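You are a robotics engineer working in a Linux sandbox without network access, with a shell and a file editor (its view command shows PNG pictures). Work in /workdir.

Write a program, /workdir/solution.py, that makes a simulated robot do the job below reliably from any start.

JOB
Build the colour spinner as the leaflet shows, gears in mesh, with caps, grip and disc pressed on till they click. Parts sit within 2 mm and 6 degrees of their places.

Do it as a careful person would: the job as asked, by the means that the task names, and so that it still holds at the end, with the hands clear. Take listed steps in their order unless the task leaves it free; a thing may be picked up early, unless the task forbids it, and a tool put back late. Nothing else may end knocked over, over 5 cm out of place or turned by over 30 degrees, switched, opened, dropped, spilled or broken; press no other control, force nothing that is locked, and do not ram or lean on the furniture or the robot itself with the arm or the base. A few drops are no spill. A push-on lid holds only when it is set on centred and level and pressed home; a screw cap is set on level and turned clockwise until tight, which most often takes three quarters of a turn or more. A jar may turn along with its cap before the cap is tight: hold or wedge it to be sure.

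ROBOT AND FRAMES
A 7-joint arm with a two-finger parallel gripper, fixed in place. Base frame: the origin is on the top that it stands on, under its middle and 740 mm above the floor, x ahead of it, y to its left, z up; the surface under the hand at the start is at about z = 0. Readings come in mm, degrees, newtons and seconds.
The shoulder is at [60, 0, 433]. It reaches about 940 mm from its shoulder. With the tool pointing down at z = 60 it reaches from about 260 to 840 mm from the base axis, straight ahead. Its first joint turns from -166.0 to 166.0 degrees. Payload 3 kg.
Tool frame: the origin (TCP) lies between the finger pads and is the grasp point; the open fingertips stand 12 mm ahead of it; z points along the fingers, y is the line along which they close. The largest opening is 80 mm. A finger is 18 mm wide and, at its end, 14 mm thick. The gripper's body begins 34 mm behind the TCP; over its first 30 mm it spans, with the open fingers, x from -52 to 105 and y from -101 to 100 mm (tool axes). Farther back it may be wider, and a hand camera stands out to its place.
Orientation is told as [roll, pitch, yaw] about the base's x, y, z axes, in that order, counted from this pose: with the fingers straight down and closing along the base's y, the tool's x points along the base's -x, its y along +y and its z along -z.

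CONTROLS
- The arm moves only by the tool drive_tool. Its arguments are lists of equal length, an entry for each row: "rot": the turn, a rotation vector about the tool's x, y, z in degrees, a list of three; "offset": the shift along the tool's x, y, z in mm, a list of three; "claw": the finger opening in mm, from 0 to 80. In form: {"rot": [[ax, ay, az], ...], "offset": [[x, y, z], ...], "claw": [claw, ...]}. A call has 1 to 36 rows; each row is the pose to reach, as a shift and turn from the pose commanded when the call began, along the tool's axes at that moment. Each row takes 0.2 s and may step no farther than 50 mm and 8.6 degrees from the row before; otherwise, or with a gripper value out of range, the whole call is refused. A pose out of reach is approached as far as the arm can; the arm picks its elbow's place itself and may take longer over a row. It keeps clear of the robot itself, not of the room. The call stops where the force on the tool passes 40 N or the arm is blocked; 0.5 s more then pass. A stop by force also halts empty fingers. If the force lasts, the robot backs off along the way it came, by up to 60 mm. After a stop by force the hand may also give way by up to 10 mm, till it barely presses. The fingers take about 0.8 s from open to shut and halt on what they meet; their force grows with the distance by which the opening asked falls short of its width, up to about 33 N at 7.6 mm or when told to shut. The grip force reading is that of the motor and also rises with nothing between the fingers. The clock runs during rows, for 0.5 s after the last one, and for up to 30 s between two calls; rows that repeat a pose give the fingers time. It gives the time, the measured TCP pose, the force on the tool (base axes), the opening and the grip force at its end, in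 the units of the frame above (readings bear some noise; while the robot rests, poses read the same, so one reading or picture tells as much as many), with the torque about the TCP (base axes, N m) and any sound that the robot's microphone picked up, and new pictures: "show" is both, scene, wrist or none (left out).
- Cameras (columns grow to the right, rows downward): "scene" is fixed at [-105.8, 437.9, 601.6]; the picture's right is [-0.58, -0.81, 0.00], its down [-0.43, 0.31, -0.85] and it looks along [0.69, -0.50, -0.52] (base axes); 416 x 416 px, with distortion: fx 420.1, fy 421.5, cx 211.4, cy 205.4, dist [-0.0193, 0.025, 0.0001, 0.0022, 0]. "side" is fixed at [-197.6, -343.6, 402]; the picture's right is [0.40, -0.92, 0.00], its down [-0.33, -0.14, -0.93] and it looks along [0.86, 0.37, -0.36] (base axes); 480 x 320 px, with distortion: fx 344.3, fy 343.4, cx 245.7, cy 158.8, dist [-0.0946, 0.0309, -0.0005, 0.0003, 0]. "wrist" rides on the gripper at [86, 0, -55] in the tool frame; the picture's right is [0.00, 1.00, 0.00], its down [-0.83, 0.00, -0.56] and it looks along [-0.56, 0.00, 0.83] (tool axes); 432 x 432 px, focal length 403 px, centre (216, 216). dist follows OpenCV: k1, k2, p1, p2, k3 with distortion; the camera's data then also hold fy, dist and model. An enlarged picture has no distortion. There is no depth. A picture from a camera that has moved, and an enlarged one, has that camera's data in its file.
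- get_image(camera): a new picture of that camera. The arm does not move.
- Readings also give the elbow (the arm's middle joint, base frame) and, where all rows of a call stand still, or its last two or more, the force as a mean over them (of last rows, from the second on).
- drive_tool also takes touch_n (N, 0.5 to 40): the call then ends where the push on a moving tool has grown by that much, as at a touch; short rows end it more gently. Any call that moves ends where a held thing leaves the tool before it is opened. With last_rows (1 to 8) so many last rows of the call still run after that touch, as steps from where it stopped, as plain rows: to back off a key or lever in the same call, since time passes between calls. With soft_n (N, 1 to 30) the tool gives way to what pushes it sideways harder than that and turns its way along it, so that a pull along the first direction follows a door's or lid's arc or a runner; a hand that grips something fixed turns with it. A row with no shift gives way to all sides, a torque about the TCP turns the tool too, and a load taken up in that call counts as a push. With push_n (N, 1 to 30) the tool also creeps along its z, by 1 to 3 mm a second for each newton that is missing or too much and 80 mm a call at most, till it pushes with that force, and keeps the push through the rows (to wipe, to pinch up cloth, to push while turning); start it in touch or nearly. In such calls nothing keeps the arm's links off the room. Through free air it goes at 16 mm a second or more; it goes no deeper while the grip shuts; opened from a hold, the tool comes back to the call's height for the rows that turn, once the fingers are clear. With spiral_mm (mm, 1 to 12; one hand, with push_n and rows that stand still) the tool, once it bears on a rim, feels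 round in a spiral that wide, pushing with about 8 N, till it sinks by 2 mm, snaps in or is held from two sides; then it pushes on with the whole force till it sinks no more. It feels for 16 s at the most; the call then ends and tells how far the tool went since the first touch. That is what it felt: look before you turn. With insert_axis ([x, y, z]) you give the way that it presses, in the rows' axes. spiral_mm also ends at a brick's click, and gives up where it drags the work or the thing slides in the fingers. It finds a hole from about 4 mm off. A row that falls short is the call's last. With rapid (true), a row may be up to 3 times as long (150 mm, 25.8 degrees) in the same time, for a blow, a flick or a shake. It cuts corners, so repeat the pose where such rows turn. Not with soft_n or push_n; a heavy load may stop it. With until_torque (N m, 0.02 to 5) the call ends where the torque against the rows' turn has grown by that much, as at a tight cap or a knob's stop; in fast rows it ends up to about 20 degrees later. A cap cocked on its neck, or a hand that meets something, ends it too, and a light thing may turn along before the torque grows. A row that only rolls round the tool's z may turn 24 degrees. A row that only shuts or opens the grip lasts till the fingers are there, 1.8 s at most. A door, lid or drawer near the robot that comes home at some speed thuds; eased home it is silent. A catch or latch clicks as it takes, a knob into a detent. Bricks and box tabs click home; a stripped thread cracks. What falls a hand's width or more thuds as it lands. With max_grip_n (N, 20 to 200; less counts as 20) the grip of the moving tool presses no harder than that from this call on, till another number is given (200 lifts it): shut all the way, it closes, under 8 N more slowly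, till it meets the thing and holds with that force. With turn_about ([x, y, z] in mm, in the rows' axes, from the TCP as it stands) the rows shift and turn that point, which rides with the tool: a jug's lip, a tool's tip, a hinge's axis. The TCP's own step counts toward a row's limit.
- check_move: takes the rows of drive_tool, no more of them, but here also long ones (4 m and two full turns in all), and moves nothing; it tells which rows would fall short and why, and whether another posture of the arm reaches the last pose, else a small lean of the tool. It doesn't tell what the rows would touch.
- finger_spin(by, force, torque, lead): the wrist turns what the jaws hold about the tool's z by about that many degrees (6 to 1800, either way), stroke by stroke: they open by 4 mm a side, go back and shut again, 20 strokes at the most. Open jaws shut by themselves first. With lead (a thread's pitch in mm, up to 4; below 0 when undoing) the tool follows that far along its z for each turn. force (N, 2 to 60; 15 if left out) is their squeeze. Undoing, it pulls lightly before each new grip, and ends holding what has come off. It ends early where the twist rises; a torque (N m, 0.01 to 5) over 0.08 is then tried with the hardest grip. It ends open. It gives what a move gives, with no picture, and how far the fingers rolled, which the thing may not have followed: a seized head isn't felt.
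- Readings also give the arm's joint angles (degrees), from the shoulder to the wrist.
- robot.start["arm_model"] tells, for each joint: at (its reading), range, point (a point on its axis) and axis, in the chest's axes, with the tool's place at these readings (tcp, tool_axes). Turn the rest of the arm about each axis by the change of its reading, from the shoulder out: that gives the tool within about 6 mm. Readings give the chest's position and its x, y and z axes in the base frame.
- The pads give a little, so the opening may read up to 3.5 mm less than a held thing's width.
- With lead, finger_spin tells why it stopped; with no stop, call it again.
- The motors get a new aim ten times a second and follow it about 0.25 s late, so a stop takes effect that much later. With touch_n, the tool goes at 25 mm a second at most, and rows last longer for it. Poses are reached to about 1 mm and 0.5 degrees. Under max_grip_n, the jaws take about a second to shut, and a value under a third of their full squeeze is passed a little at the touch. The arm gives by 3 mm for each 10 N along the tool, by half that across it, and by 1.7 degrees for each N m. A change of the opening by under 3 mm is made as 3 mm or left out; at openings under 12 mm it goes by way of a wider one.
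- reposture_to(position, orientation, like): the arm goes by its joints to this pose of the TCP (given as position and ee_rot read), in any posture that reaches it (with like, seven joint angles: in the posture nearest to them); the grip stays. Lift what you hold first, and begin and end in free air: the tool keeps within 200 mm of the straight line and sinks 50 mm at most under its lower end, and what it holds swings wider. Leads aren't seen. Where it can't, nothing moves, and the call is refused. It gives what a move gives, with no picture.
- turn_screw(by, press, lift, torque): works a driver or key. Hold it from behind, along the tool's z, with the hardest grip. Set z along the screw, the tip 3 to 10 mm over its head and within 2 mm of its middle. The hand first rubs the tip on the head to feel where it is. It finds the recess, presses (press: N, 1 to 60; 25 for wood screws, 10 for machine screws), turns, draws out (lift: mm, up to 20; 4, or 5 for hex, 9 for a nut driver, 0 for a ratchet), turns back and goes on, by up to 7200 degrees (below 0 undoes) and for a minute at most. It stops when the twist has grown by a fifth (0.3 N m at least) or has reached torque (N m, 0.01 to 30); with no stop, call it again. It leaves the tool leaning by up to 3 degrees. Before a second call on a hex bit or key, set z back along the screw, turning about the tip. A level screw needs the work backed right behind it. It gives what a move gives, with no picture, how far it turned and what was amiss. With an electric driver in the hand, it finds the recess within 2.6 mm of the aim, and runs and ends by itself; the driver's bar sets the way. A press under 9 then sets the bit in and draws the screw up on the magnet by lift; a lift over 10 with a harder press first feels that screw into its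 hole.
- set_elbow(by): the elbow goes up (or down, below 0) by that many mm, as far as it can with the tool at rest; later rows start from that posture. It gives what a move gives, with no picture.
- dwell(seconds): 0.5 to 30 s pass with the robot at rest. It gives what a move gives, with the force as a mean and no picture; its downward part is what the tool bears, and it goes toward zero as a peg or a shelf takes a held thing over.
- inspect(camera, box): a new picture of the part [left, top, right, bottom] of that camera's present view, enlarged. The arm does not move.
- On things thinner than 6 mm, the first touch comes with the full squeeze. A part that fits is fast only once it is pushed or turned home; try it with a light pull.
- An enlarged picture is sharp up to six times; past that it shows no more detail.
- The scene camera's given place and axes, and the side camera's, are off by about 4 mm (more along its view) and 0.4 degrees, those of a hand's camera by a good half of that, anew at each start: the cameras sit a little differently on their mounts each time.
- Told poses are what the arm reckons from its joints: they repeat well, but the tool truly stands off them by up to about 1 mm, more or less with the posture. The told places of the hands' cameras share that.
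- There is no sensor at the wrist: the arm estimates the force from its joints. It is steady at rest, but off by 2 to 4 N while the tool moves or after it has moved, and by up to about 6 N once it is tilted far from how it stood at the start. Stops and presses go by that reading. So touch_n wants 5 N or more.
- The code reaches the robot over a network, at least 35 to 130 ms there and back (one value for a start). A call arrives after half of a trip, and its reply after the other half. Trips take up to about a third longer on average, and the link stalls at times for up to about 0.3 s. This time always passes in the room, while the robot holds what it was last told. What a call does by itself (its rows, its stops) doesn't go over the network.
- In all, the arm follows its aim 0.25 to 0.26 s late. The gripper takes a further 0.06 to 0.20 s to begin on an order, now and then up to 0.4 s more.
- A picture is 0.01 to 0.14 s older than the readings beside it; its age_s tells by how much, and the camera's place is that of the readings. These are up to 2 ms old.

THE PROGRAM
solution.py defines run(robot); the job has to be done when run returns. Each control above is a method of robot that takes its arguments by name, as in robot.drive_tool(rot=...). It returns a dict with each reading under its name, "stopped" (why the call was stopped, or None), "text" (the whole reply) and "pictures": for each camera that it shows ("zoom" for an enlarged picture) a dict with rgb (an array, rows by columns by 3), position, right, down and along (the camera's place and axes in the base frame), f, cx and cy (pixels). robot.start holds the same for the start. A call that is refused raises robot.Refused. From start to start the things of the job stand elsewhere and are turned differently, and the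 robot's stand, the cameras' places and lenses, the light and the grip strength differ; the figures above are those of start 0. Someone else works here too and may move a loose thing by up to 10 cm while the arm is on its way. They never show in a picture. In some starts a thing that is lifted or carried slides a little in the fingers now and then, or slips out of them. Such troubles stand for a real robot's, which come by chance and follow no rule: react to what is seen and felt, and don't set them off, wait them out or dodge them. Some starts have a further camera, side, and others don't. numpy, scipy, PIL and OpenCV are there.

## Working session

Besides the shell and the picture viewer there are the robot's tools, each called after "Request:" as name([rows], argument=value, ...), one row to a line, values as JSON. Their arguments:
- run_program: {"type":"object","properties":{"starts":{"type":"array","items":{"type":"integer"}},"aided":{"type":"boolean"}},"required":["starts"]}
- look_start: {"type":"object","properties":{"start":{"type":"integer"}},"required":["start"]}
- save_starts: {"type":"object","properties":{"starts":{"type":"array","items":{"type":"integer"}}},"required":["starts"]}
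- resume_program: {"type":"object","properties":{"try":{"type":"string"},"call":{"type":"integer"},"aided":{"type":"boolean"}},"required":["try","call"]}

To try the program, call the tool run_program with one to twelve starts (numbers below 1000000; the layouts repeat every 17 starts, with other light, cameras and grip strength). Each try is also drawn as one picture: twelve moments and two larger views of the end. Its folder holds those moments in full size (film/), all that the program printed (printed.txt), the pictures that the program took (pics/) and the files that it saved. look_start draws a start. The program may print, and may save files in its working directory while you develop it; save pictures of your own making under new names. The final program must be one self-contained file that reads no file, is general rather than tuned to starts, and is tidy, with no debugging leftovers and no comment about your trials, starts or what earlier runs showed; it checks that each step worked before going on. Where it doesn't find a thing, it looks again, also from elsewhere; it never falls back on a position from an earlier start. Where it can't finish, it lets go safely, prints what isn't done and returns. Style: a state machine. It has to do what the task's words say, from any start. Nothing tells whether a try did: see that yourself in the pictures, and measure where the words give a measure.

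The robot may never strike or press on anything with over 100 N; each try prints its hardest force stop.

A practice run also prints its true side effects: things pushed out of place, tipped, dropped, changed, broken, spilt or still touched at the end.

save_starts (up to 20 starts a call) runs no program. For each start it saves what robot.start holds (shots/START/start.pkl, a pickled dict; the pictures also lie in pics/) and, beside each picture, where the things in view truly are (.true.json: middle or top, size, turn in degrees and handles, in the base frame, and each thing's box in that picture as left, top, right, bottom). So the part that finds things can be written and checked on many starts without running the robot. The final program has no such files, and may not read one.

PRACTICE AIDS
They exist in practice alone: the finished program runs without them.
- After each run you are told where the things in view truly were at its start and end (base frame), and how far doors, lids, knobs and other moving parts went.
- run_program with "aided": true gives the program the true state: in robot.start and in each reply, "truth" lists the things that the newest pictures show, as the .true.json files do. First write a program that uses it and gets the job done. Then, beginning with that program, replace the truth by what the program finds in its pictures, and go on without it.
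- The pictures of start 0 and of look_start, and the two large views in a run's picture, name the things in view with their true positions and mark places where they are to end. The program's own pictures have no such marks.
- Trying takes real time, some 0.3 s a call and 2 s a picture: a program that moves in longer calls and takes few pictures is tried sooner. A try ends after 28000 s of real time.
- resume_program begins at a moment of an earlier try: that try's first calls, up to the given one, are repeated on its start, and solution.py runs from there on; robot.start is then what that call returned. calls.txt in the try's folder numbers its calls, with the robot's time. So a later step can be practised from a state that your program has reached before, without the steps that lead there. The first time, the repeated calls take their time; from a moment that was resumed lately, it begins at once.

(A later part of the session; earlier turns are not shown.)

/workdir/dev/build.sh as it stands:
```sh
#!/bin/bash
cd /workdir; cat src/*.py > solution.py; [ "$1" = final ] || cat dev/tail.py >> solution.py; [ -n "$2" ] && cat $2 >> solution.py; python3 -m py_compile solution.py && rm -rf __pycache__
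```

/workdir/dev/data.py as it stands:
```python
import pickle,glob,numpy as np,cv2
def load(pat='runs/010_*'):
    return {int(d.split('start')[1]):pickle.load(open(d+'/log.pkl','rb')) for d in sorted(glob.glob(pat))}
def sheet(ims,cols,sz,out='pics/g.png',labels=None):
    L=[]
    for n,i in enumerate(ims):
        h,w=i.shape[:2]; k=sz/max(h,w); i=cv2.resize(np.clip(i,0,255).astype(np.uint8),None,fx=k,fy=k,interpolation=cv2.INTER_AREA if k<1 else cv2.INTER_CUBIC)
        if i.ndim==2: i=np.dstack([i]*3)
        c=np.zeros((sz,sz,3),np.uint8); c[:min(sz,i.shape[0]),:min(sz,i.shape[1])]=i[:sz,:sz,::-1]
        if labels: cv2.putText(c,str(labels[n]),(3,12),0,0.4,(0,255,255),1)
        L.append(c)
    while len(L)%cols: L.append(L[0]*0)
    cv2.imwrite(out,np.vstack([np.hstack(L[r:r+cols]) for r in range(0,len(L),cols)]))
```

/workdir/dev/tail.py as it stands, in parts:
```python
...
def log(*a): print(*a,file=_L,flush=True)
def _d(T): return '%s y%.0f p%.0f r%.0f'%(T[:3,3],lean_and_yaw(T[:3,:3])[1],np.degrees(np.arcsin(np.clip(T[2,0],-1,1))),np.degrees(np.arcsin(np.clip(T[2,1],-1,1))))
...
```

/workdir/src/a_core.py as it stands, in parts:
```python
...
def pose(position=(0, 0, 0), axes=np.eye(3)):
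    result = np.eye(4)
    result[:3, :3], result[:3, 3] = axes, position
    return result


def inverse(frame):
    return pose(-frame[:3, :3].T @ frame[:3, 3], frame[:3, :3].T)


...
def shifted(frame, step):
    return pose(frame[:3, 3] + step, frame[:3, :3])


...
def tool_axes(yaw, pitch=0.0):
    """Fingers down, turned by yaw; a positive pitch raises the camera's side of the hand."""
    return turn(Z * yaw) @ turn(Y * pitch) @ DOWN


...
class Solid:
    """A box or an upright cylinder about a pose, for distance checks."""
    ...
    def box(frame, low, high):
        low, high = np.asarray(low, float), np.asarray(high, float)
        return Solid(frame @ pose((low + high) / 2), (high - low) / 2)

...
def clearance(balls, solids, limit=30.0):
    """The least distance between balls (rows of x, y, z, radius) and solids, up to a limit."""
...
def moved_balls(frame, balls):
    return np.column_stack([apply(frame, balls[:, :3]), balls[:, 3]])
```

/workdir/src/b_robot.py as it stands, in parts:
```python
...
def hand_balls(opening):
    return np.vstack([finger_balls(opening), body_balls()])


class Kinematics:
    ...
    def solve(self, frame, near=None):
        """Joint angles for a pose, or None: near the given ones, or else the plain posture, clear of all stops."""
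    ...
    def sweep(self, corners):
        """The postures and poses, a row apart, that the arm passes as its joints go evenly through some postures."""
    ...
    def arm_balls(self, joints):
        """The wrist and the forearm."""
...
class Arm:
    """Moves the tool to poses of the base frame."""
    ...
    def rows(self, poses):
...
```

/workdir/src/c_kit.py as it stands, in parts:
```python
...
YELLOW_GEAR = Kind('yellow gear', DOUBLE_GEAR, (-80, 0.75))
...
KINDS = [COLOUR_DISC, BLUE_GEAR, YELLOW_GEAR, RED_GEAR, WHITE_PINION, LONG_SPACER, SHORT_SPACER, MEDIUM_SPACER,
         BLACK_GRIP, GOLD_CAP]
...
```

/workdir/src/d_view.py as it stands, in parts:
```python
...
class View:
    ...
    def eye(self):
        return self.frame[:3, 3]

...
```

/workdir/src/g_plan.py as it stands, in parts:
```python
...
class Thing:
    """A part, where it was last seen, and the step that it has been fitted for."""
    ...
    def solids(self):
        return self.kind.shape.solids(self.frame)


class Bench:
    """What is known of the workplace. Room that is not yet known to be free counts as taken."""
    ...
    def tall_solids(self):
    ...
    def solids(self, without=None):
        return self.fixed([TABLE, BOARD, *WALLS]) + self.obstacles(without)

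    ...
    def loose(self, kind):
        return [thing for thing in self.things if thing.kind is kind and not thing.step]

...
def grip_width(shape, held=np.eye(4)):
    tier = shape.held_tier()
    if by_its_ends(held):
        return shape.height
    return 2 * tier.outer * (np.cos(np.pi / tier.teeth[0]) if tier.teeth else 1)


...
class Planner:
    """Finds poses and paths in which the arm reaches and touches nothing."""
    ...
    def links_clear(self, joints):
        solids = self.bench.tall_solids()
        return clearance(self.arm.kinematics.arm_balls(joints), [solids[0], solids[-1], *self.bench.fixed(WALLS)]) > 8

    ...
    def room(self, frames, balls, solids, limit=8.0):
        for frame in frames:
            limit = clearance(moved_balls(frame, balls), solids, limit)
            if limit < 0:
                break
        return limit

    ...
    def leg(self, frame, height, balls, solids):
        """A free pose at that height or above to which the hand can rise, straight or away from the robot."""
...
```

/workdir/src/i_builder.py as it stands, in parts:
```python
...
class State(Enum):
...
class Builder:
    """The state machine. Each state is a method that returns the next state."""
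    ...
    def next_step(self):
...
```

```bash
cd /workdir && cat dev/tail.py; cat dev/mkresume.py; cat dev/an.py; cat dev/ed.py
```

```text
# ---- development only
import pickle, time, traceback
_L=open('log.txt','w'); _VIEWS=[]; _B=[None]
np.set_printoptions(precision=1,suppress=True,linewidth=200)
def angle_between(a,b): return float(np.linalg.norm(swing(a,b)))
def log(*a): print(*a,file=_L,flush=True)
def _d(T): return '%s y%.0f p%.0f r%.0f'%(T[:3,3],lean_and_yaw(T[:3,:3])[1],np.degrees(np.arcsin(np.clip(T[2,0],-1,1))),np.degrees(np.arcsin(np.clip(T[2,1],-1,1))))
def _p(T):
    P=_B[0].bench.plate; F=inverse(P)@T; return '%s tilt%.1f spin%.1f'%(F[:3,3],angle_between(F[:3,2],Z),heading(F[:3,0] if F[2,2]>.7 else F[:3,2]))
class _Robot:
    def __init__(s,r): s.r=r; s.start=r.start; s.Refused=r.Refused; s.n=0; s.truth=[]
    def __getattr__(s,name):
        def call(**k):
            s.n+=1
            try: r=getattr(s.r,name)(**k)
            except s.r.Refused as e: log('   REFUSED',s.n,name,e); raise
            if name=='check_move':
                t=r if isinstance(r,str) else r['text']
                if 'would fall short' in t: log('   CHECK',s.n,t[:300])
                return r
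            s.truth=r.get('truth',s.truth)
            if name in('get_image','inspect'): return r
            ex=[l for l in r['text'].split('\n') if l.split(':')[0] not in('time','position','ee_rot','contact_force','moment','opening','grasp_force','joint angles','elbow','chest position','chest axes','mean force','stops so far') and not l.startswith('joints allow')]
            o={a:b for a,b in k.items() if a not in('rot','offset','claw','insert_axis')}
            if ex or (o and name!='dwell'): log('   #%d'%s.n,name[:5],o,'t%.0f'%r['time'],r['position'],'F',r['contact_force'],'op',r['opening'],' | '.join(e[:170].replace('the force on the tool changed by as much as was asked; the commanded pose now lies on the row\'s line, as far along as the tool got','touch') for e in ex))
            return r
        return call
def _wrap(cls,name,after):
    f=getattr(cls,name)
    def g(s,*a,**k):
        t=time.process_time(); r=f(s,*a,**k); after(s,r,a,time.process_time()-t); return r
    setattr(cls,name,g)
def _state(s,r,a,t): log('>',r.name,'#%d t%.0f cpu%.0f'%(s.arm.robot.n,s.arm.reply['time'],time.process_time()),s.step if r is State.APPROACH else '')
for _s in State:
    if _s is not State.END: _wrap(Builder,_s.name.lower(),_state)
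_wrap(Builder,'travel',lambda s,r,a,t: r or log('   TRAVEL FAILED',_d(a[0]),'at',_d(s.arm.at),s.arm.reply['joint angles']))
def _tw(s,r,a,t):
    j=s.arm.kinematics.solve(s.arm.at)
    if r and (j is None or np.abs(j-s.arm.joints).max()>95): log('   TWISTED',_d(s.arm.at),np.round(s.arm.joints),j)
_wrap(Builder,'travel',_tw)
for _n in('arc_crossing','lifted_crossing'): _wrap(Planner,_n,lambda s,r,a,t,n=_n: r and log('   ROUTE',n,_d(a[0]),'>',_d(a[1])))
for _n in('grasp','fitting','setting_down','end_grasp','nudge'):
    _wrap(Planner,_n,lambda s,r,a,t,n=_n: len(a)>(2 if n=='grasp' else 3) or log('   plan',n,r and (_d(r.tool)+' c%.0f'%r.cost),'%.1fs'%t))
_zoom=Eye.zoom
def _z(s,*a):
    v=_zoom(s,*a); s.last=v; return v
Eye.zoom=_z
def _keep(s,tag,kind,frame,q,**k):
    v=s.last; n=len(_VIEWS); _VIEWS.append(dict(tag=tag,kind=kind.name,frame=frame,q=q,raw=v.raw.astype(np.uint8),told=v.told,f=v.f,centre=v.centre,at=s.arm.at,opening=s.arm.opening,plate=s.bench.plate,seat=s.camera.seat,gains=s.camera.grey[1]/s.camera.grey,things=[(t.kind.name,t.frame) for t in s.bench.things],**k))
    tr=''
    if frame is not None:
        m=apply(frame,kind.shape.middle); c=[np.array(t['centre'])-m for t in s.arm.robot.truth if 'centre' in t and (t['name']==kind.name or t['name']=='double gear' and kind.shape is DOUBLE_GEAR)]
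        if c: tr='truth-fit %s'%min(c,key=np.linalg.norm)
    return 'v%d %s %s q%.2f'%(n,tag,kind.name,q),tr
def _a(s,r,a,t): h,tr=_keep(s,'loose',a[0],r.frame,r.quality,spot=a[1],slack=a[2]); log('  ',h,_p(r.frame),tr,'%.1fs'%t)
_wrap(Eye,'fit_loose',_a)
def _b(s,r,a,t): h,tr=_keep(s,'upright',a[0].kind,r.frame,r.quality,guess=a[0].frame,rise=a[1]); log('  ',h,_p(r.frame),tr,'%.1fs'%t)
_wrap(Eye,'fit_upright',_b)
def _l(s,r,a,t): h,tr=_keep(s,'level',a[0].kind,r.frame,r.quality,guess=a[0].frame); a[1]==3 or log('  ',h,_p(r.frame),tr,'%.1fs'%t)
_wrap(Eye,'fit_level',_l)
_Q=[None]
_wrap(Fitter,'fit',lambda s,r,a,t:_Q.__setitem__(0,r))
def _c(s,r,a,t):
    h,tr=_keep(s,'held',a[0].kind,_Q[0].frame if r is None else s.last.told@inverse(CAMERA_MOUNT)@r,_Q[0].quality,guess=a[1]); g=a[0].kind.shape.grasp_point
    log('  ',h,'none' if r is None else 'moved %s turned %s'%(apply(r,g)-apply(a[1],g),swing(a[1][:3,2],r[:3,2])),tr,'%.1fs'%t)
_wrap(Eye,'fit_held',_c)
def _e(s,r,a,t):
    k=s.bench.fitted(a[0].mate).kind if a[0].mate and a[0].clicks else AXLE_TIP
    h,tr=_keep(s,'sight',k,_Q[0].frame,_Q[0].quality); log('  ',h,r)
_wrap(Eye,'sight',_e)
_wrap(Eye,'track_plate',lambda s,r,a,t: r or log('  ',_keep(s,'PLATE NOT TRACKED',AXLE_TIP,None,0)))
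_mp=Bench.move_plate
def _m(s,f): d=inverse(s.plate)@f; log('   plate moved %.2f %.2f %.2fdeg'%(d[0,3],d[1,3],heading(d[:3,0]))); _mp(s,f)
Bench.move_plate=_m
def run(robot):
    b=_B[0]=Builder(_Robot(robot))
    try: b.run()
    except Exception: traceback.print_exc(limit=-3,file=_L); print('CRASH',traceback.format_exc()[-300:])
    finally:
        _L.flush(); pickle.dump(dict(views=_VIEWS,plate=b.bench.plate,leaflet=b.bench.leaflet),open('views.pkl','wb'))
"""mkresume.py run_dir:view_index:time:STATE ...: writes /tmp/resume.py, a tail that restores the state of that view"""
import sys,pickle,base64
SS=[]
for a in sys.argv[1:]:
    d,v,t,st=a.split(':'); D=pickle.load(open('/workdir/runs/%s/views.pkl'%d,'rb')); r=D['views'][int(v)]
    SS.append(dict(plate=r['plate'],board=D['views'][0]['plate'],leaflet=D['leaflet'],things=r['things'],seat=r['seat'],gains=r['gains'],time=float(t),state=st))
open('/tmp/resume.py','w').write('''
import base64
def _restore(s):
    S=min(pickle.loads(base64.b64decode(%r)),key=lambda S:abs(S['time']-s.arm.reply['time'])); b=s.bench; KN={k.name:k for k in KINDS}
    b.plate,b.board,b.leaflet=S['plate'],S['board'],S['leaflet']; s.eye.camera.seat=S['seat']; s.eye.camera.grey=np.float32(100/S['gains'])
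    b.things=[Thing(KN[k],f) for k,f in S['things']]
    for st in STEPS:
        if st.mate and not any(t.kind is st.mate and t.step for t in b.things): break
        seat=b.seat(st)[0]; c=[t for t in b.loose(st.kind) if gap(t.frame[:3,3],seat[:3,3])<4 and abs(t.frame[2,3]-seat[2,3])<3]
        if not c: break
        c[0].step=st
    s.arm.claw=s.arm.opening if s.arm.opening>79 else s.arm.opening+1; s.eye.picture()
    log('restored',sum(bool(t.step) for t in b.things))
    if S['state']=='LOST':
        s.next_step(); s.thing.frame=shifted(s.thing.frame,(s.arm.at-s.thing.frame)[:3,3]*(1,1,0)); return State.LOST
    s.track_plate()
    return State[S['state']]
Builder.find_plate=_restore
_run=run
def run(robot):
    robot.start['pictures']=robot.get_image(camera='wrist')['pictures']
    _run(robot)
'''%(base64.b64encode(pickle.dumps(SS)),))
#!/usr/bin/env python3
"""an.py run-number... : terse summary of runs"""
import sys,glob,re,os
SH={'CHECK_CRANK':'K','TURN_CRANK':'T','NUDGE':'N','APPROACH':'a','GRASP':'g','CARRY':'c','INSERT':'i','VERIFY':'v','PRESS':'p','SET_DOWN':'D','LOST':'L','NOT_THERE':'n','SEARCH':'S','GIVE_UP':'!','FINISH':'F','END':'','NEXT_STEP':' ','FIND_PLATE':'f','CALIBRATE':'k','SURVEY':'u'}
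args=[a for a in sys.argv[1:] if not a.startswith('-')]; verbose='-q' not in sys.argv
nums=[]
for a in args:
    if '-' in a: x,y=a.split('-'); nums+=range(int(x),int(y)+1)
    else: nums.append(int(a))
for n in nums:
    for d in glob.glob('/workdir/runs/%03d_*'%n):
        if not os.path.exists(d+'/log.txt'): print(os.path.basename(d),'no log'); continue
        L=open(d+'/log.txt').read().split('\n'); seq=''; notes=[]; step=''; last=''
        for l in L:
            l=l.strip()
            if l.startswith('>'):
                w=l.split(); seq+=SH.get(w[1],w[1]); last=' '.join(w[2:5])
                if w[1]=='APPROACH': step=' '.join(w[5:7])+w[-1][-1:]
                continue
            m=re.search(r' q(\d\.\d\d)',l); bad=False
            if re.search(r'REFUSED|DROP|ROUTE|hardest|passed its|CHECK|NO ROUTE|NOT TRACKED|Traceback|Error|spiral|thud|blocked|force passed|left the',l): bad=True
            if m and re.search(r'held|upright|sight',l) and (float(m[1])<0.5 or 'False' in l or 'none' in l): bad=True
            mm=re.match(r'plate moved (\S+) (\S+) (\S+)deg',l)
            if mm and (abs(float(mm[1]))+abs(float(mm[2]))>2.5 or abs(float(mm[3]))>1): bad=True
            if "touch_n': 8" in l and 'touch' in l.split('op')[-1]: bad=True
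            mm=re.search(r'moved \[(.*?)\] turned \[(.*?)\]',l)
            if mm and (max(abs(float(x)) for x in mm[1].split())>2.5 or max(abs(float(x)) for x in mm[2].split())>4): bad=True
            if bad: notes.append('    %s| %s'%(step,re.sub(r' +',' ',l).replace('drive ','').replace("'",'')[:150]))
        print(os.path.basename(d),last,seq.replace('agciv','.').replace('agcipv',':').replace(' ','_').replace('._','.').replace(':_',':'))
        if verbose: print('\n'.join(notes[:14]+['    +%d more'%(len(notes)-14)]*(len(notes)>14))) if notes else None
def sub(p,*pairs):
    p='/workdir/src/'+p if '/' not in p else p
    s=open(p).read()
    for a,b in zip(pairs[::2],pairs[1::2]):
        assert a in s,(p,a)
        s=s.replace(a,b)
    open(p,'w').write(s)
def between(p,a,b,new):
    p='/workdir/src/'+p if '/' not in p else p
    s=open(p).read(); i=s.index(a); j=s.index(b,i) if b else len(s); open(p,'w').write(s[:i]+new+s[j:])
```

```bash
cd /workdir && dev/build.sh && wc -l solution.py
```

```text
2296 solution.py
```

Request:
run_program(starts=[230])

```text
start 230: the program ran to its end; ended at 574 s after 439 calls; force stops 0; side effects: none; picture: runs/056_start230/film.png
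truly, at the start (base frame, mm): gear plate middle [392.0, 308.0, 46.0], turned -135.0 degrees; tall pinion middle [522.0, 369.0, 38.0], turned -77.0 degrees; short spacer middle [380.0, 526.0, 5.0], turned 40.0 degrees; medium spacer middle [207.0, 244.0, 22.0], turned -140.0 degrees; long spacer middle [532.0, 533.0, 27.0], turned 175.0 degrees; double gear middle [563.0, 458.0, 22.0], turned 77.0 degrees; double gear middle [216.0, 117.0, 22.0], turned -135.0 degrees; crank gear middle [320.0, 87.0, 13.0], turned -134.0 degrees; axle cap middle [462.0, 619.0, 7.0], turned 65.0 degrees; axle cap middle [340.0, 428.0, 19.0], turned -43.0 degrees; axle cap middle [231.0, 62.0, 19.0], turned 159.0 degrees; crank grip middle [229.0, 307.0, 20.0], turned -69.0 degrees; colour disc middle [401.0, 455.0, 18.0], turned -135.0 degrees; colour spinner leaflet middle [639.0, 191.0, 133.0], turned -131.0 degrees
truly, at the end (base frame, mm): gear plate middle [393.0, 308.0, 46.0], turned -135.0 degrees; tall pinion middle [429.0, 345.0, 48.0], turned -93.0 degrees; short spacer middle [405.0, 320.0, 27.0], turned 106.0 degrees; medium spacer middle [380.0, 296.0, 32.0], turned -80.0 degrees; long spacer middle [356.0, 271.0, 37.0], turned -114.0 degrees; double gear middle [405.0, 320.0, 42.0], turned 90.0 degrees; double gear middle [380.0, 296.0, 52.0], turned -127.0 degrees; crank gear middle [356.0, 271.0, 65.0], turned -136.0 degrees; axle cap middle [356.0, 271.0, 78.0], turned 107.0 degrees; axle cap middle [405.0, 320.0, 58.0], turned -18.0 degrees; axle cap middle [380.0, 296.0, 68.0], turned -165.0 degrees; crank grip middle [343.0, 259.0, 75.0], turned 47.0 degrees; colour disc middle [429.0, 345.0, 72.0], turned -135.0 degrees; gear project board middle [364.0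, 336.0, 10.0], turned -135.0 degrees; colour spinner leaflet middle [639.0, 191.0, 133.0], turned -131.0 degrees
The colour spinner is built.
```

```bash
cd /workdir && python3 dev/an.py 56; grep -n "yellow" runs/056_start230/log.txt | head; sed -n '/APPROACH.*yellow/,/NEXT_STEP/p' runs/056_start230/log.txt | head -30; python3 - <<'E'
import pickle
D=pickle.load(open('runs/056_start230/views.pkl','rb'))
for i,v in enumerate(D['views']): print(i,v['tag'],v['kind'],round(v['q'],2))
E
cat runs/055_start230/pics/210_zoom.json | head -c 900; sed -n 172,190p runs/055_start230/calls.txt
```

```text
056_start230 #439 t574 cpu97 fku_.......:::agcDagccipv_:KF
    tall pinionA| v14 held tall pinion q0.37 moved [0.1 0.1 0.6] turned [ 0.1 -0.2 -0. ] 0.9s
    colour discn| v74 held colour disc q0.42 moved [-0.7 0. 0.2] turned [ 0.3 -0.3 0. ] 0.4s
21:   v12 loose yellow gear q0.64 [259.7   9.5  12. ] tilt0.1 spin179.9  2.4s
100:> APPROACH #177 t221 cpu44 yellow gear on axle C
103:   v33 loose yellow gear q0.65 [260.2   9.6  12. ] tilt0.1 spin179.8  2.8s
110:   v34 held yellow gear q0.59 moved [0.5 0.  0.7] turned [0.  1.2 0. ]  1.3s
118:   v37 upright yellow gear q0.60 [17.1  0.  41.4] tilt1.4 spin-165.2  0.6s
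> APPROACH #177 t221 cpu44 yellow gear on axle C
   plan grasp [216.6 116.9  36.2] y-27 p20 r0 c31 0.4s
   #178 set_e {'by': 150} t224 [347.3, 332.5, 141.1] F [0.8, -0.6, 1.5] op 80.0 out of reach, approached as far as the arm can: row 1
   v33 loose yellow gear q0.65 [260.2   9.6  12. ] tilt0.1 spin179.8  2.8s
   plan grasp [216.4 116.5  36.2] y-27 p20 r0 c30 0.4s
> GRASP #182 t228 cpu48 
   #184 drive {'touch_n': 8} t236 [217.3, 116.0, 36.2] F [-0.6, 0.4, 1.1] op 37.8 
> CARRY #187 t239 cpu48 
   plan fitting [381.3 295.7  66.2] y-12 p20 r-0 c1 0.0s
   #188 set_e {'by': 150} t240 [217.0, 116.3, 84.2] F [-0.6, 0.3, 2.2] op 21.6 out of reach, approached as far as the arm can: row 1
   v34 held yellow gear q0.59 moved [0.5 0.  0.7] turned [0.  1.2 0. ]  1.3s
   plate moved 0.04 -0.10 -0.00deg
   v36 sight axle tip q0.86 True
   plan fitting [381.7 295.6  66.7] y-12 p19 r0 c0 0.0s
> INSERT #193 t246 cpu50 
   #197 drive {'touch_n': 16.0} t253 [381.8, 295.3, 66.2] F [-0.3, 0.1, 3.5] op 21.6 
> VERIFY #200 t256 cpu50 
   plate moved -0.03 0.03 -0.04deg
   v37 upright yellow gear q0.60 [17.1  0.  41.4] tilt1.4 spin-165.2  0.6s
> NEXT_STEP #205 t259 cpu51 
0 loose colour disc 0.8
1 loose blue gear 0.53
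2 loose tall pinion 0.59
3 loose long spacer 0.71
4 loose short spacer 0.75
5 loose crank grip 0.31
6 loose axle cap 0.81
7 loose axle cap 0.83
8 loose crank gear 0.64
9 loose medium spacer 0.74
10 loose crank grip 0.84
11 loose axle cap 0.83
12 loose yellow gear 0.64
13 loose tall pinion 0.64
14 held tall pinion 0.37
15 level axle tip 0.79
16 sight axle tip 0.79
17 upright tall pinion 0.67
18 loose short spacer 0.69
19 held short spacer 0.71
20 level axle tip 0.69
21 sight axle tip 0.69
22 upright short spacer 0.6
23 loose blue gear 0.59
24 held blue gear 0.59
25 level axle tip 0.74
26 sight axle tip 0.74
27 upright blue gear 0.59
28 loose medium spacer 0.71
29 held medium spacer 0.65
30 level axle tip 0.7
31 sight axle tip 0.7
32 upright medium spacer 0.64
33 loose yellow gear 0.65
34 held yellow gear 0.59
35 level axle tip 0.86
36 sight axle tip 0.86
37 upright yellow gear 0.6
38 loose long spacer 0.69
39 held long spacer 0.71
40 level axle tip 0.81
41 sight axle tip 0.81
42 upright long spacer 0.62
43 loose crank gear 0.6
44 held crank gear 0.6
45 level axle tip 0.78
46 sight axle tip 0.78
47 upright crank gear 0.58
48 loose axle cap 0.81
49 held axle cap 0.73
50 level axle tip 0.77
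51 sight axle tip 0.77
52 upright axle cap 0.84
53 loose axle cap 0.73
54 held axle cap 0.8
55 level axle tip 0.83
56 sight axle tip 0.83
57 upright axle cap 0.58
58 loose axle cap 0.8
59 held axle cap 0.76
60 level axle tip 0.81
61 sight axle tip 0.81
62 upright axle cap 0.78
63 loose crank grip 0.78
64 held crank grip 0.7
65 loose crank grip 0.86
66 held crank grip 0.69
67 level crank gear 0.62
68 sight crank gear 0.62
69 held crank grip 0.56
70 level crank gear 0.63
71 sight crank gear 0.63
72 upright crank grip 0.82
73 loose colour disc 0.79
74 held colour disc 0.42
75 level tall pinion 0.61
76 sight tall pinion 0.61
77 upright colour disc 0.74
78 level crank grip 0.66
{"position": [178.6, 135.3, 168.9], "right": [0.4532, 0.8915, 0.0023], "down": [0.8644, -0.4399, 0.2437], "along": [0.2182, -0.1085, -0.9698], "f": 887.6, "cx": 211.6, "cy": 187.3, "age_s": 0.125}172 218.2 s check_move
173 221.1 s drive_tool
174 222.2 s dwell
175 222.3 s inspect
176 222.5 s inspect
177 225.1 s set_elbow
178 225.6 s check_move
179 228.2 s drive_tool
180 229.3 s dwell
181 229.4 s inspect
182 233.6 s drive_tool
183 236.8 s drive_tool
184 238.0 s drive_tool
185 239.0 s drive_tool
186 240.3 s drive_tool
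187 241.3 s set_elbow
188 242.6 s check_move
189 244.8 s set_elbow
190 246.2 s check_move
```

```bash
cd /workdir && python3 dev/mkresume.py 056_start230:33:240:CARRY && cat >> /tmp/resume.py <<'E'

_r0=Builder.find_plate
def _r1(s):
    tp=Builder.track_plate; Builder.track_plate=lambda s:True
    st=_r0(s); Builder.track_plate=tp
    s.next_step(); sh=s.thing.kind.shape
    s.arm.claw=0
    s.held=inverse(s.arm.at)@shifted(s.thing.frame,Z*48); s.width=grip_width(sh,s.held)
    log('joints',s.arm.joints,_d(s.arm.at),'model',s.arm.kinematics.solve(s.arm.at),s.arm.kinematics.solve(s.arm.at,s.arm.joints), 'range',s.arm.kinematics.low,s.arm.kinematics.high)
    return st
Builder.find_plate=_r1
_cf=Arm.can_follow
def _cf2(s,poses):
    log('  path',len(poses)); [log('     ',_d(p)) for p in poses]
    pp=poses[::-1][::int(np.ceil(len(poses)/36))][::-1]
    log(s.robot.r.check_move(**s.rows(pp))['text'])
    return _cf(s,poses)
Arm.can_follow=_cf2
MOST_VISITS=2
def _stop(s): return State.END
Builder.give_up=_stop; Builder.insert=_stop
E
dev/build.sh dev /tmp/resume.py
```

```text
(no output)
```

Request:
resume_program(try="055_start230", call=186)

```text
start 230: the program ran to its end; ended at 247 s after 8 calls; force stops 0; side effects: gear double is still touched; picture: runs/057_start230/film.png
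truly, at the start (base frame, mm): gear plate middle [392.0, 308.0, 46.0], turned -135.0 degrees; tall pinion middle [522.0, 369.0, 38.0], turned -77.0 degrees; short spacer middle [380.0, 526.0, 5.0], turned 40.0 degrees; medium spacer middle [207.0, 244.0, 22.0], turned -140.0 degrees; long spacer middle [532.0, 533.0, 27.0], turned 175.0 degrees; double gear middle [563.0, 458.0, 22.0], turned 77.0 degrees; double gear middle [216.0, 117.0, 22.0], turned -135.0 degrees; crank gear middle [320.0, 87.0, 13.0], turned -134.0 degrees; axle cap middle [462.0, 619.0, 7.0], turned 65.0 degrees; axle cap middle [340.0, 428.0, 19.0], turned -43.0 degrees; axle cap middle [231.0, 62.0, 19.0], turned 159.0 degrees; crank grip middle [229.0, 307.0, 20.0], turned -69.0 degrees; colour disc middle [401.0, 455.0, 18.0], turned -135.0 degrees; colour spinner leaflet middle [639.0, 191.0, 133.0], turned -131.0 degrees
truly, at the end (base frame, mm): gear plate middle [392.0, 308.0, 46.0], turned -135.0 degrees; tall pinion middle [429.0, 344.0, 48.0], turned -77.0 degrees; short spacer middle [405.0, 320.0, 27.0], turned 106.0 degrees; medium spacer middle [380.0, 296.0, 32.0], turned -80.0 degrees; long spacer middle [532.0, 533.0, 27.0], turned 175.0 degrees; double gear middle [405.0, 320.0, 42.0], turned 81.0 degrees; double gear middle [216.0, 117.0, 69.0], turned -135.0 degrees; crank gear middle [320.0, 87.0, 13.0], turned -134.0 degrees; axle cap middle [462.0, 619.0, 7.0], turned 65.0 degrees; axle cap middle [340.0, 428.0, 19.0], turned -43.0 degrees; axle cap middle [231.0, 62.0, 19.0], turned 159.0 degrees; crank grip middle [230.0, 306.0, 20.0], turned -45.0 degrees; colour disc middle [401.0, 455.0, 18.0], turned -135.0 degrees; gear project board middle [364.0, 336.0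, 10.0], turned -135.0 degrees; orange t-shirt middle [274.0, -204.0, 32.0], its own corners (two of the hem, then the upper outer ends) [[215.0, -152.0, 1.0], [272.0, -196.0, 1.0], [239.0, -309.0, 1.0], [289.0, -111.0, 1.0]], the middle of its top edge [317.0, -279.0, 5.0], 20% lying open; colour spinner leaflet middle [639.0, 191.0, 133.0], turned -131.0 degrees
```

```bash
cd /workdir && cat runs/057_start230/log.txt | cut -c1-900 | head -80
```

```text
restored 4
> APPROACH #1 t240 cpu1 yellow gear on axle C
joints [-20.2, 42.1, 49.9, 157.8, 108.8, -16.4, -56.1] [217.1 116.2  83.9] y-27 p20 r0 model [ 23.5  22.   16.2 166.3  87.8  12.  -22.7] [-20.2  42.1  49.9 157.8 108.8 -16.4 -56.1] range [-164.  -99. -164.    6. -164.  -33. -209.] [164.  99. 164. 174. 164. 179. 119.]
   plan fitting [381.9 295.2  65.9] y-12 p20 r0 c1 0.0s
   #2 set_e {'by': 150} t242 [217.4, 115.7, 84.0] F [-0.8, 1.0, 0.3] op 21.4 out of reach, approached as far as the arm can: row 1
   ROUTE arc_crossing [225.1 122.2  90. ] y-27 p20 r0 > [404.9 290.4 135.5] y-12 p20 r0
  path 7
      [225.1 122.2  90. ] y-27 p20 r0
      [256.5 148.6  97.6] y-24 p20 r0
      [287.3 175.7 105.2] y-22 p20 r0
      [317.5 203.4 112.8] y-19 p20 r0
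      [347.2 231.8 120.4] y-17 p20 r0
      [376.3 260.8 127.9] y-14 p20 r0
      [404.9 290.4 135.5] y-12 p20 r0
would fall short: row 5, 6, 7 (row 5: joint 5, 6 at its end (1 is at the shoulder); short by 31.0 mm and 2.0 degrees; another posture of the arm reaches the last pose)
   CHECK 3 would fall short: row 5, 6, 7 (row 5: joint 5, 6 at its end (1 is at the shoulder); short by 31.0 mm and 2.0 degrees; another posture of the arm reaches the last pose)
   ROUTE lifted_crossing [225.1 122.2  90. ] y-27 p20 r0 > [404.9 290.4 135.5] y-12 p20 r0
   ROUTE lifted_crossing [217.1 116.3 110. ] y-27 p20 r0 > [404.9 290.4 135.5] y-12 p20 r0
   ROUTE lifted_crossing [278.7 161.8 135. ] y-27 p20 r0 > [404.9 290.4 135.5] y-12 p20 r0
   TRAVEL FAILED [404.9 290.4 135.5] y-12 p20 r0 at [217.1 116.4  83.8] y-27 p20 r0 [-20.2, 42.1, 49.9, 157.8, 108.8, -16.4, -56.1]
> CARRY #3 t242 cpu3 
   plan fitting [381.9 295.2  65.9] y-12 p20 r0 c1 0.0s
   #4 set_e {'by': 150} t245 [217.4, 115.7, 84.0] F [-0.5, 0.9, 0.6] op 21.4 out of reach, approached as far as the arm can: row 1
   ROUTE arc_crossing [225.1 122.3  90. ] y-27 p20 r0 > [404.9 290.4 135.5] y-12 p20 r0
  path 7
      [225.1 122.3  90. ] y-27 p20 r0
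      [256.5 148.6  97.6] y-24 p20 r0
      [287.3 175.7 105.2] y-22 p20 r0
      [317.5 203.4 112.8] y-19 p20 r0
      [347.2 231.8 120.4] y-17 p20 r0
      [376.3 260.8 127.9] y-14 p20 r0
      [404.9 290.4 135.5] y-12 p20 r0
would fall short: row 5, 6, 7 (row 5: joint 5, 6 at its end (1 is at the shoulder); short by 31.0 mm and 2.0 degrees; another posture of the arm reaches the last pose)
   CHECK 5 would fall short: row 5, 6, 7 (row 5: joint 5, 6 at its end (1 is at the shoulder); short by 31.0 mm and 2.0 degrees; another posture of the arm reaches the last pose)
   ROUTE lifted_crossing [225.1 122.3  90. ] y-27 p20 r0 > [404.9 290.4 135.5] y-12 p20 r0
   ROUTE lifted_crossing [217.1 116.3 110. ] y-27 p20 r0 > [404.9 290.4 135.5] y-12 p20 r0
   ROUTE lifted_crossing [278.7 161.9 135. ] y-27 p20 r0 > [404.9 290.4 135.5] y-12 p20 r0
   TRAVEL FAILED [404.9 290.4 135.5] y-12 p20 r0 at [217.1 116.4  83.8] y-27 p20 r0 [-20.2, 42.1, 49.9, 157.8, 108.8, -16.4, -56.1]
> CARRY #5 t245 cpu6 
```

```bash
cd /workdir && cat dev/lib.py | head -40; sed -n 1,40p dev/t_plan.py; ls shots | head -30; grep -l TWISTED runs/0[3-5]*/log.txt | wc -l; grep -h "TWISTED\|TRAVEL FAILED" runs/0[3-5]*/log.txt | cut -c1-200 | tail -40
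```

```text
import sys,glob,os
for _f in sorted(glob.glob('/workdir/src/*.py')):
    exec(compile(open(_f).read(),_f,'exec'))
sys.path.insert(0,'/workdir/dev')
from data import *
np.set_printoptions(precision=2,suppress=True,linewidth=170)

def angle_between(a,b): return float(np.linalg.norm(swing(a,b)))
exec(open('dev/lib.py').read())
import time,json
D=load(); CAL=pickle.load(open('dev/cal.pkl','rb'))
class R: start=pickle.load(open('shots/0/start.pkl','rb'))
def bench_of(s):
    d=D[s]; cam=Camera(); cam.seat,cam.gains,P=CAL[s]; b=Bench(); b.plate=b.board=P
    b.leaflet=find_leaflet([View(e['pic'],cam) for e in d['log'] if e['name']=='survey'],P)[1]
    for e in d['log']:
        if e['name']!='part': continue
        t=e['truth']; v=View(e['pic'],cam); C=np.array(t['centre'],float)
        if t['name']=='double gear':
            c=sample(v.rgb,v.project(C)[None,None]+[[[40,-40]]])[0,0]; kind=BLUE_GEAR if c[2]>c[0] else YELLOW_GEAR
        else: kind=[k for k in KINDS if k.name==t['name']][0]
        b.things.append(Thing(kind,fit_loose(v,kind,C,b,5).frame))
    return b
def desc(T):
    l,y=lean_and_yaw(T[:3,:3]); return 'yaw%4.0f pitch%3.0f roll%3.0f'%(y,np.degrees(np.arcsin(T[2,0])),np.degrees(np.arcsin(T[2,1])))
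if __name__=='__main__':
  for s in map(int,sys.argv[1:]):
    b=bench_of(s); arm=Arm(R); pl=Planner(arm,b); print('--',s)
    for st in STEPS:
        th=b.loose(st.kind)[0]
        for n in range(4):
            t0=time.time(); g=pl.grasp(th,st); t1=time.time()
            if g is None: print(st,'NO GRASP',th.middle,'%.1fs'%(t1-t0)); break
            r=pl.route(g.hover,hand_balls(round(g.opening)),b.solids()); arm.aim=g.hover
            held=inverse(g.tool)@th.frame; m=apply(held,th.kind.shape.middle); a=held[:3,2]*(1,0,1); held=centred(th.kind.shape,m*(1,0,1),turn(swing(held[:3,2],a))@held[:3,:3])
            p=pl.fitting(th,held,st) or pl.setting_down(th,held,st); t2=time.time()
            if lean_of(g.tool)>1 or not r or not p or not p.final or t2-t0>3 or p.cost>10: print('%-14s'%th.kind.name,desc(g.tool),'op%3.0f'%g.opening,held[:3,3],'|',(desc(p.tool)+(' FIT %.0f c%.0f'%((p.tool@held-b.seat(st)[0])[2,3],p.cost) if p.final else ' down t%.0f'%angle_between((p.tool@held)[:3,2],Z))) if p else 'NO PLACE','' if r else 'NO ROUTE','%.1f %.1fs'%(t1-t0,t2-t1))
            if not p: break
            if pl.route(p.hover,hand_balls(20),b.solids(th)) is None: print('  NO ROUTE 2')
            arm.aim=p.hover; F=p.tool@held
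            if p.final: th.frame=F; break
            sh=th.kind.shape
            th.frame=pose((*F[:2,3],b.plate[2,3]+12)) if F[2,2]>.7 else centred(sh,np.r_[apply(F,sh.middle)[:2],b.plate[2,3]+12+sh.lies[1]],turn(Z*heading(F[:3,2]))@turn(Y*sh.lies[0]))
        if not (g and p and p.final): th.frame=b.seat(st)[0]
        th.step=st
0
1
10
11
12
13
14
15
16
2
3
4
5
6
7
8
9
34
   TRAVEL FAILED [493.3 -67.1 137.5] y-22 p15 r0 at [385.6   9.   97.6] y-54 p18 r8 [-23.4, 22.8, 23.5, 156.2, 55.3, 12.6, -1.9]
   TWISTED [ 343.3 -355.9  141.3] y-135 p-8 r0 [ -4.  29. -38. 143.  34.  17.  64.] None
   TWISTED [ 343.  -356.2  141.2] y-135 p-8 r0 [-36.  22. -14. 144. -11.  14.  97.] None
   TWISTED [ 344.1 -355.9  141.9] y-135 p-8 r0 [-35.  22. -15. 144. -10.  14.  96.] None
   TWISTED [ 343.2 -356.   141.4] y-135 p-8 r0 [-40.  21. -10. 144. -16.  14. 100.] None
   TWISTED [273.3 281.   76.3] y129 p-30 r0 [-22.  52.  37. 150. -70.   3. -51.] [  26.6   29.5   20.6  147.8   86.9   19.7 -170.2]
   TWISTED [268.5 -36.1  68.9] y-65 p15 r-0 [-40.  30.   9. 172. -24. -10.  58.] [-44.3  33.6  36.8 162.4  82.9  -7.  -27.9]
   TWISTED [ 255.8 -283.5   81.5] y121 p5 r0 [ -78.   30.    7.  146. -107.    3.  -86.] [ -54.3   28.3   -0.9  161.5   -0.2  -14.6 -176. ]
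   TWISTED [324.6  88.3  78.4] y6 p5 r0 [ 17.  25.  -6. 166. -25.  -7.  30.] None
   TWISTED [247.   52.4  80.2] y-34 p20 r-0 [-27.  27.  16. 173. -32.  -1.  55.] [  5.7  23.   14.7 166.8  75.5  10.6 -22. ]
   TWISTED [402.1 -26.6  79.1] y84 p-22 r0 [-63.  39.  33. 156. -36.   1. -82.] [ -22.7   27.4   17.3  150.2   73.9   14.6 -164.8]
   TWISTED [ 247.  -218.4   88.5] y-84 p5 r-0 [-58.  23.   3. 167. -11.  -6.  41.] None
   TWISTED [ 336.7 -234.6   78.2] y21 p-25 r-0 [-91.  41.  26. 157. -30. -16. -62.] [ -83.    37.    38.8  142.4  111.9    2.  -184.6]
   TWISTED [254.2 -55.4  87.1] y36 p25 r0 [ 16.  22. -26. 170. -43.  12.  -2.] None
   TWISTED [ 343.9 -355.1  142. ] y-135 p-8 r-0 [-20.  24. -26. 145.  10.  14.  81.] None
   TWISTED [ 344.  -355.1  142.4] y-135 p-8 r0 [-43.  21.  -8. 144. -19.  15. 103.] None
   TWISTED [ 343.7 -355.2  141.5] y-135 p-8 r0 [-21.  24. -26. 145.   9.  14.  82.] None
   TWISTED [265.5 282.7  78.6] y119 p-25 r0 [ 33.  40.  -6. 149. -75. -30. -17.] [  15.2   33.9   35.3  145.7  106.1    5.4 -179.9]
   TWISTED [269.4 -38.   68.4] y-65 p15 r0 [-38.  30.   5. 171. -33. -10.  64.] [-48.3  34.8  39.2 163.7  76.2  -9.3 -22.8]
   TWISTED [ 257.3 -284.9   81.5] y121 p5 r0 [ -85.   31.   13.  146. -106.    6.  -89.] [ -54.2   28.4   -0.9  161.2   -0.2  -14.6 -175.9]
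   TRAVEL FAILED [ 511.7 -487.2   72.5] y51 p-35 r0 at [ 377.1 -293.7  116.3] y65 p38 r20 [-50.8, 32.9, 19.9, 130.3, -62.0, 61.8, -44.6]
   TWISTED [253.6 -55.   86.4] y36 p25 r0 [ 12.  22. -24. 169. -48.  12.   2.] None
   TWISTED [245.2  52.8  80.8] y-35 p20 r-0 [-27.  27.  16. 173. -32.  -1.  55.] [  6.2  22.8  14.5 167.   75.9  10.8 -21.5]
   TRAVEL FAILED [244.  308.6  74.2] y159 p60 r-0 at [242.8 297.2 131.1] y165 p53 r13 [90.6, 25.6, -11.0, 145.9, -61.7, 55.6, -27.5]
   TWISTED [402.5 -26.9  79.4] y85 p-22 r0 [-64.  39.  34. 156. -35.   2. -84.] [ -22.5   27.2   16.8  150.2   72.6   15.3 -164.7]
   TWISTED [ 337.3 -236.3   77.8] y22 p-25 r-0 [-91.  41.  25. 157. -33. -16. -61.] [ -82.6   37.    38.6  142.5  109.9    2.  -183.2]
   TRAVEL FAILED [ 321.9 -407.   122.3] y-47 p-0 r0 at [ 484.5 -482.9   96.6] y-97 p0 r-1 [-37.9, 47.5, -10.9, 101.8, 14.2, 32.6, 39.6]
   TWISTED [ 288.4 -236.6  256.7] y23 p34 r-0 [  73.   32. -100.  158.    4.   48.  -60.] [-28.7  -6.9  -5.1 155.8 -34.9  56.9 -30.5]
   TWISTED [ 724.3 -535.9  255.4] y83 p34 r0 [ 130.  -77. -129.   38.  -86.   72.  -95.] [ -31.7   69.    -5.    41.1  -30.7   57.9 -102.2]
   TWISTED [ 344.4 -356.9  140.8] y-135 p-8 r0 [-14.  25. -30. 144.  17.  15.  76.] None
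   TWISTED [341.3 256.9 147.4] y-134 p15 r0 [   9.   20.   18.  147. -117.    1.  -83.] [  39.2   17.1    2.3  164.8   -1.4  -16.9 -182.9]
   TWISTED [335.1 265.7 146.9] y-164 p16 r-0 [   9.   18.   24.  150. -106.   11.  -61.] [  77.3   19.5  -26.9  164.1    3.1  -14.9 -146.7]
   TWISTED [254.7 -83.2  86. ] y-36 p25 r0 [-47.  21.  15. 167. -11.  17.  16.] None
   TWISTED [265.4 281.3  78.2] y119 p-25 r0 [ 33.  40.  -6. 149. -75. -30. -17.] [  15.5   33.7   34.9  145.9  105.6    5.7 -179.5]
   TWISTED [269.1 -39.   69. ] y-65 p15 r0 [-40.  30.  10. 172. -23.  -9.  56.] [-45.2  33.4  36.9 163.1  79.2  -7.2 -24.9]
   TWISTED [ 258.8 -284.3   81.6] y121 p5 r0 [ -85.   31.   14.  147. -106.    6.  -89.] [ -53.8   28.3   -1.   161.2   -0.2  -14.6 -175.4]
   TWISTED [229.1 109.   89.2] y-27 p20 r-0 [ -6.  24.  36. 170.  62.   3.  -5.] None
   TWISTED [253.5 -55.6  86.8] y36 p25 r-0 [ 19.  22. -28. 170. -41.  11.  -3.] None
   TRAVEL FAILED [404.9 290.4 135.5] y-12 p20 r0 at [217.1 116.4  83.8] y-27 p20 r0 [-20.2, 42.1, 49.9, 157.8, 108.8, -16.4, -56.1]
   TRAVEL FAILED [404.9 290.4 135.5] y-12 p20 r0 at [217.1 116.4  83.8] y-27 p20 r0 [-20.2, 42.1, 49.9, 157.8, 108.8, -16.4, -56.1]
```

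Request:
save_starts(starts=[230])

```text
shots/230: start.pkl, pics/000_scene.true.json, pics/000_wrist.true.json, pics/000_side.true.json
```

```bash
cd /workdir && cat > dev/t_stuck.py <<'E'
exec(open('dev/lib.py').read())
import time
class R: start=pickle.load(open('shots/230/start.pkl','rb'))
D=pickle.load(open('runs/056_start230/views.pkl','rb')); r=D['views'][33]
b=Bench(); KN={k.name:k for k in KINDS}; b.plate,b.board,b.leaflet=r['plate'],D['views'][0]['plate'],D['leaflet']; b.things=[Thing(KN[k],f) for k,f in r['things']]
arm=Arm(R); pl=Planner(arm,b); K=arm.kinematics
arm.joints=np.array([-20.2, 42.1, 49.9, 157.8, 108.8, -16.4, -56.1]); arm.aim=arm.at=pose((217.1,116.2,83.9),tool_axes(-27,20))
th=b.loose(YELLOW_GEAR)[0]; held=inverse(arm.at)@shifted(th.frame,Z*48)
balls=np.vstack([hand_balls(22),moved_balls(held,th.kind.shape.balls)]); solids=b.solids(th)
goal=pose((404.9,290.4,135.5),tool_axes(-12,20))
unknown = Solid.box(np.eye(4), (-1500, -1500, -50), (1500, 1500, 55))
if __name__=='__main__':
  print('links clear now',pl.links_clear(arm.joints),[round(clearance(K.arm_balls(arm.joints),[s],200)) for s in (b.tall_solids()[0],b.tall_solids()[-1])])
  for h in (90,110,135,165,200,250,310,390):
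    f,l=(pl.leg(x,h,balls,solids) for x in (arm.aim,goal))
    if f is None or l is None: print(h,'leg',f is None,l is None); continue
    be,en=K.solve(f,arm.joints),K.solve(l)
    print(h,f[:3,3],l[:3,3],be,en)
    if be is None or en is None: continue
    for lifted in (0,1):
        po,ps=K.sweep([be]+[np.r_[be[0],0,0,135,be[4:]]]*lifted+[en])
        print('    lifted',lifted,len(ps),'links',[min(round(clearance(K.arm_balls(j),[s],200)) for j in po) for s in (b.tall_solids()[0],b.tall_solids()[-1])],'room',[round(pl.room(ps,balls,[s],99)) for s in b.tall_solids()+[unknown]], round(pl.room(ps,balls,solids,99)))
E
python3 dev/t_stuck.py
```

```text
links clear now True [158, 177]
90 [225.15 122.13  90.  ] [404.9 290.4 135.5] [-23.35  44.39  52.44 154.96 114.63 -20.03 -63.05] [ 33.02  24.23   3.75 135.23  22.85  36.27  28.31]
    lifted 0 8 links [160, 98] room [51, 63, 64, 85, -7] 4
    lifted 1 39 links [180, 38] room [50, 56, 48, -14, 9] -14
110 [217.1 116.2 110. ] [404.9 290.4 135.5] [-26.86  41.11  55.64 156.49 121.94 -20.46 -69.75] [ 33.02  24.23   3.75 135.23  22.85  36.27  28.31]
    lifted 0 9 links [171, 100] room [48, 58, 54, 88, -2] 8
    lifted 1 38 links [196, 44] room [55, 60, 38, -9, 26] -9
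135 [278.79 161.69 135.  ] [404.9 290.4 135.5] [-27.53  47.5   60.   142.19 132.14 -32.78 -80.6 ] [ 33.02  24.23   3.75 135.23  22.85  36.27  28.31]
    lifted 0 9 links [196, 100] room [99, 99, 99, 70, -3] 22
    lifted 1 39 links [200, 27] room [99, 99, 98, -9, 48] -9
165 [315.01 188.39 165.  ] [404.9 290.4 165. ] None [ 32.87  19.78   3.66 136.16  21.61  39.66  29.88]
200 [310.55 185.1  200.  ] [404.9 290.4 200. ] None [ 32.56  14.62   3.62 136.83  20.17  43.99  31.71]
250 [350.79 214.77 250.  ] [404.9 290.4 250. ] None [ 32.03   7.86   3.67 136.76  18.45  50.63  34.07]
310 [308.09 183.29 310.  ] [404.9 290.4 310. ] None [ 32.08   0.91   3.07 135.08  16.95  59.04  36.48]
390 [340.29 207.02 390.  ] [404.9 290.4 390. ] None [ 32.26  -5.97   2.2  130.31  15.5   70.41  39.31]
```

```bash
cd /workdir && cat dev/bench.py | head -30; nproc; sed -n '/def taking/,/def grasp/p' src/g_plan.py
```

```text
exec(open('/workdir/dev/lib.py').read())
import pickle,time
KN={k.name:k for k in KINDS}
BENCHES=pickle.load(open('/workdir/dev/benches.pkl','rb'))
class R: start=pickle.load(open('/workdir/shots/0/start.pkl','rb'))
def bench_of(s):
    d=BENCHES[s]; b=Bench(); b.plate=b.board=d['plate']; b.leaflet=d['leaflet']; b.things=[Thing(KN[k],f.copy()) for k,f in d['things']]; return b
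def desc(T): return '%s y%.0f p%.0f r%.0f'%(T[:3,3].round(1),lean_and_yaw(T[:3,:3])[1],np.degrees(np.arcsin(np.clip(T[2,0],-1,1))),np.degrees(np.arcsin(np.clip(T[2,1],-1,1))))
2
    def taking(self, thing, step):
        return (self.grasp(thing, step) or self.end_grasp(thing) or self.grasp(thing, step, finely=True)
                or self.nudge(thing))

    def grasp(self, thing, step, supposed=None, finely=False):
```

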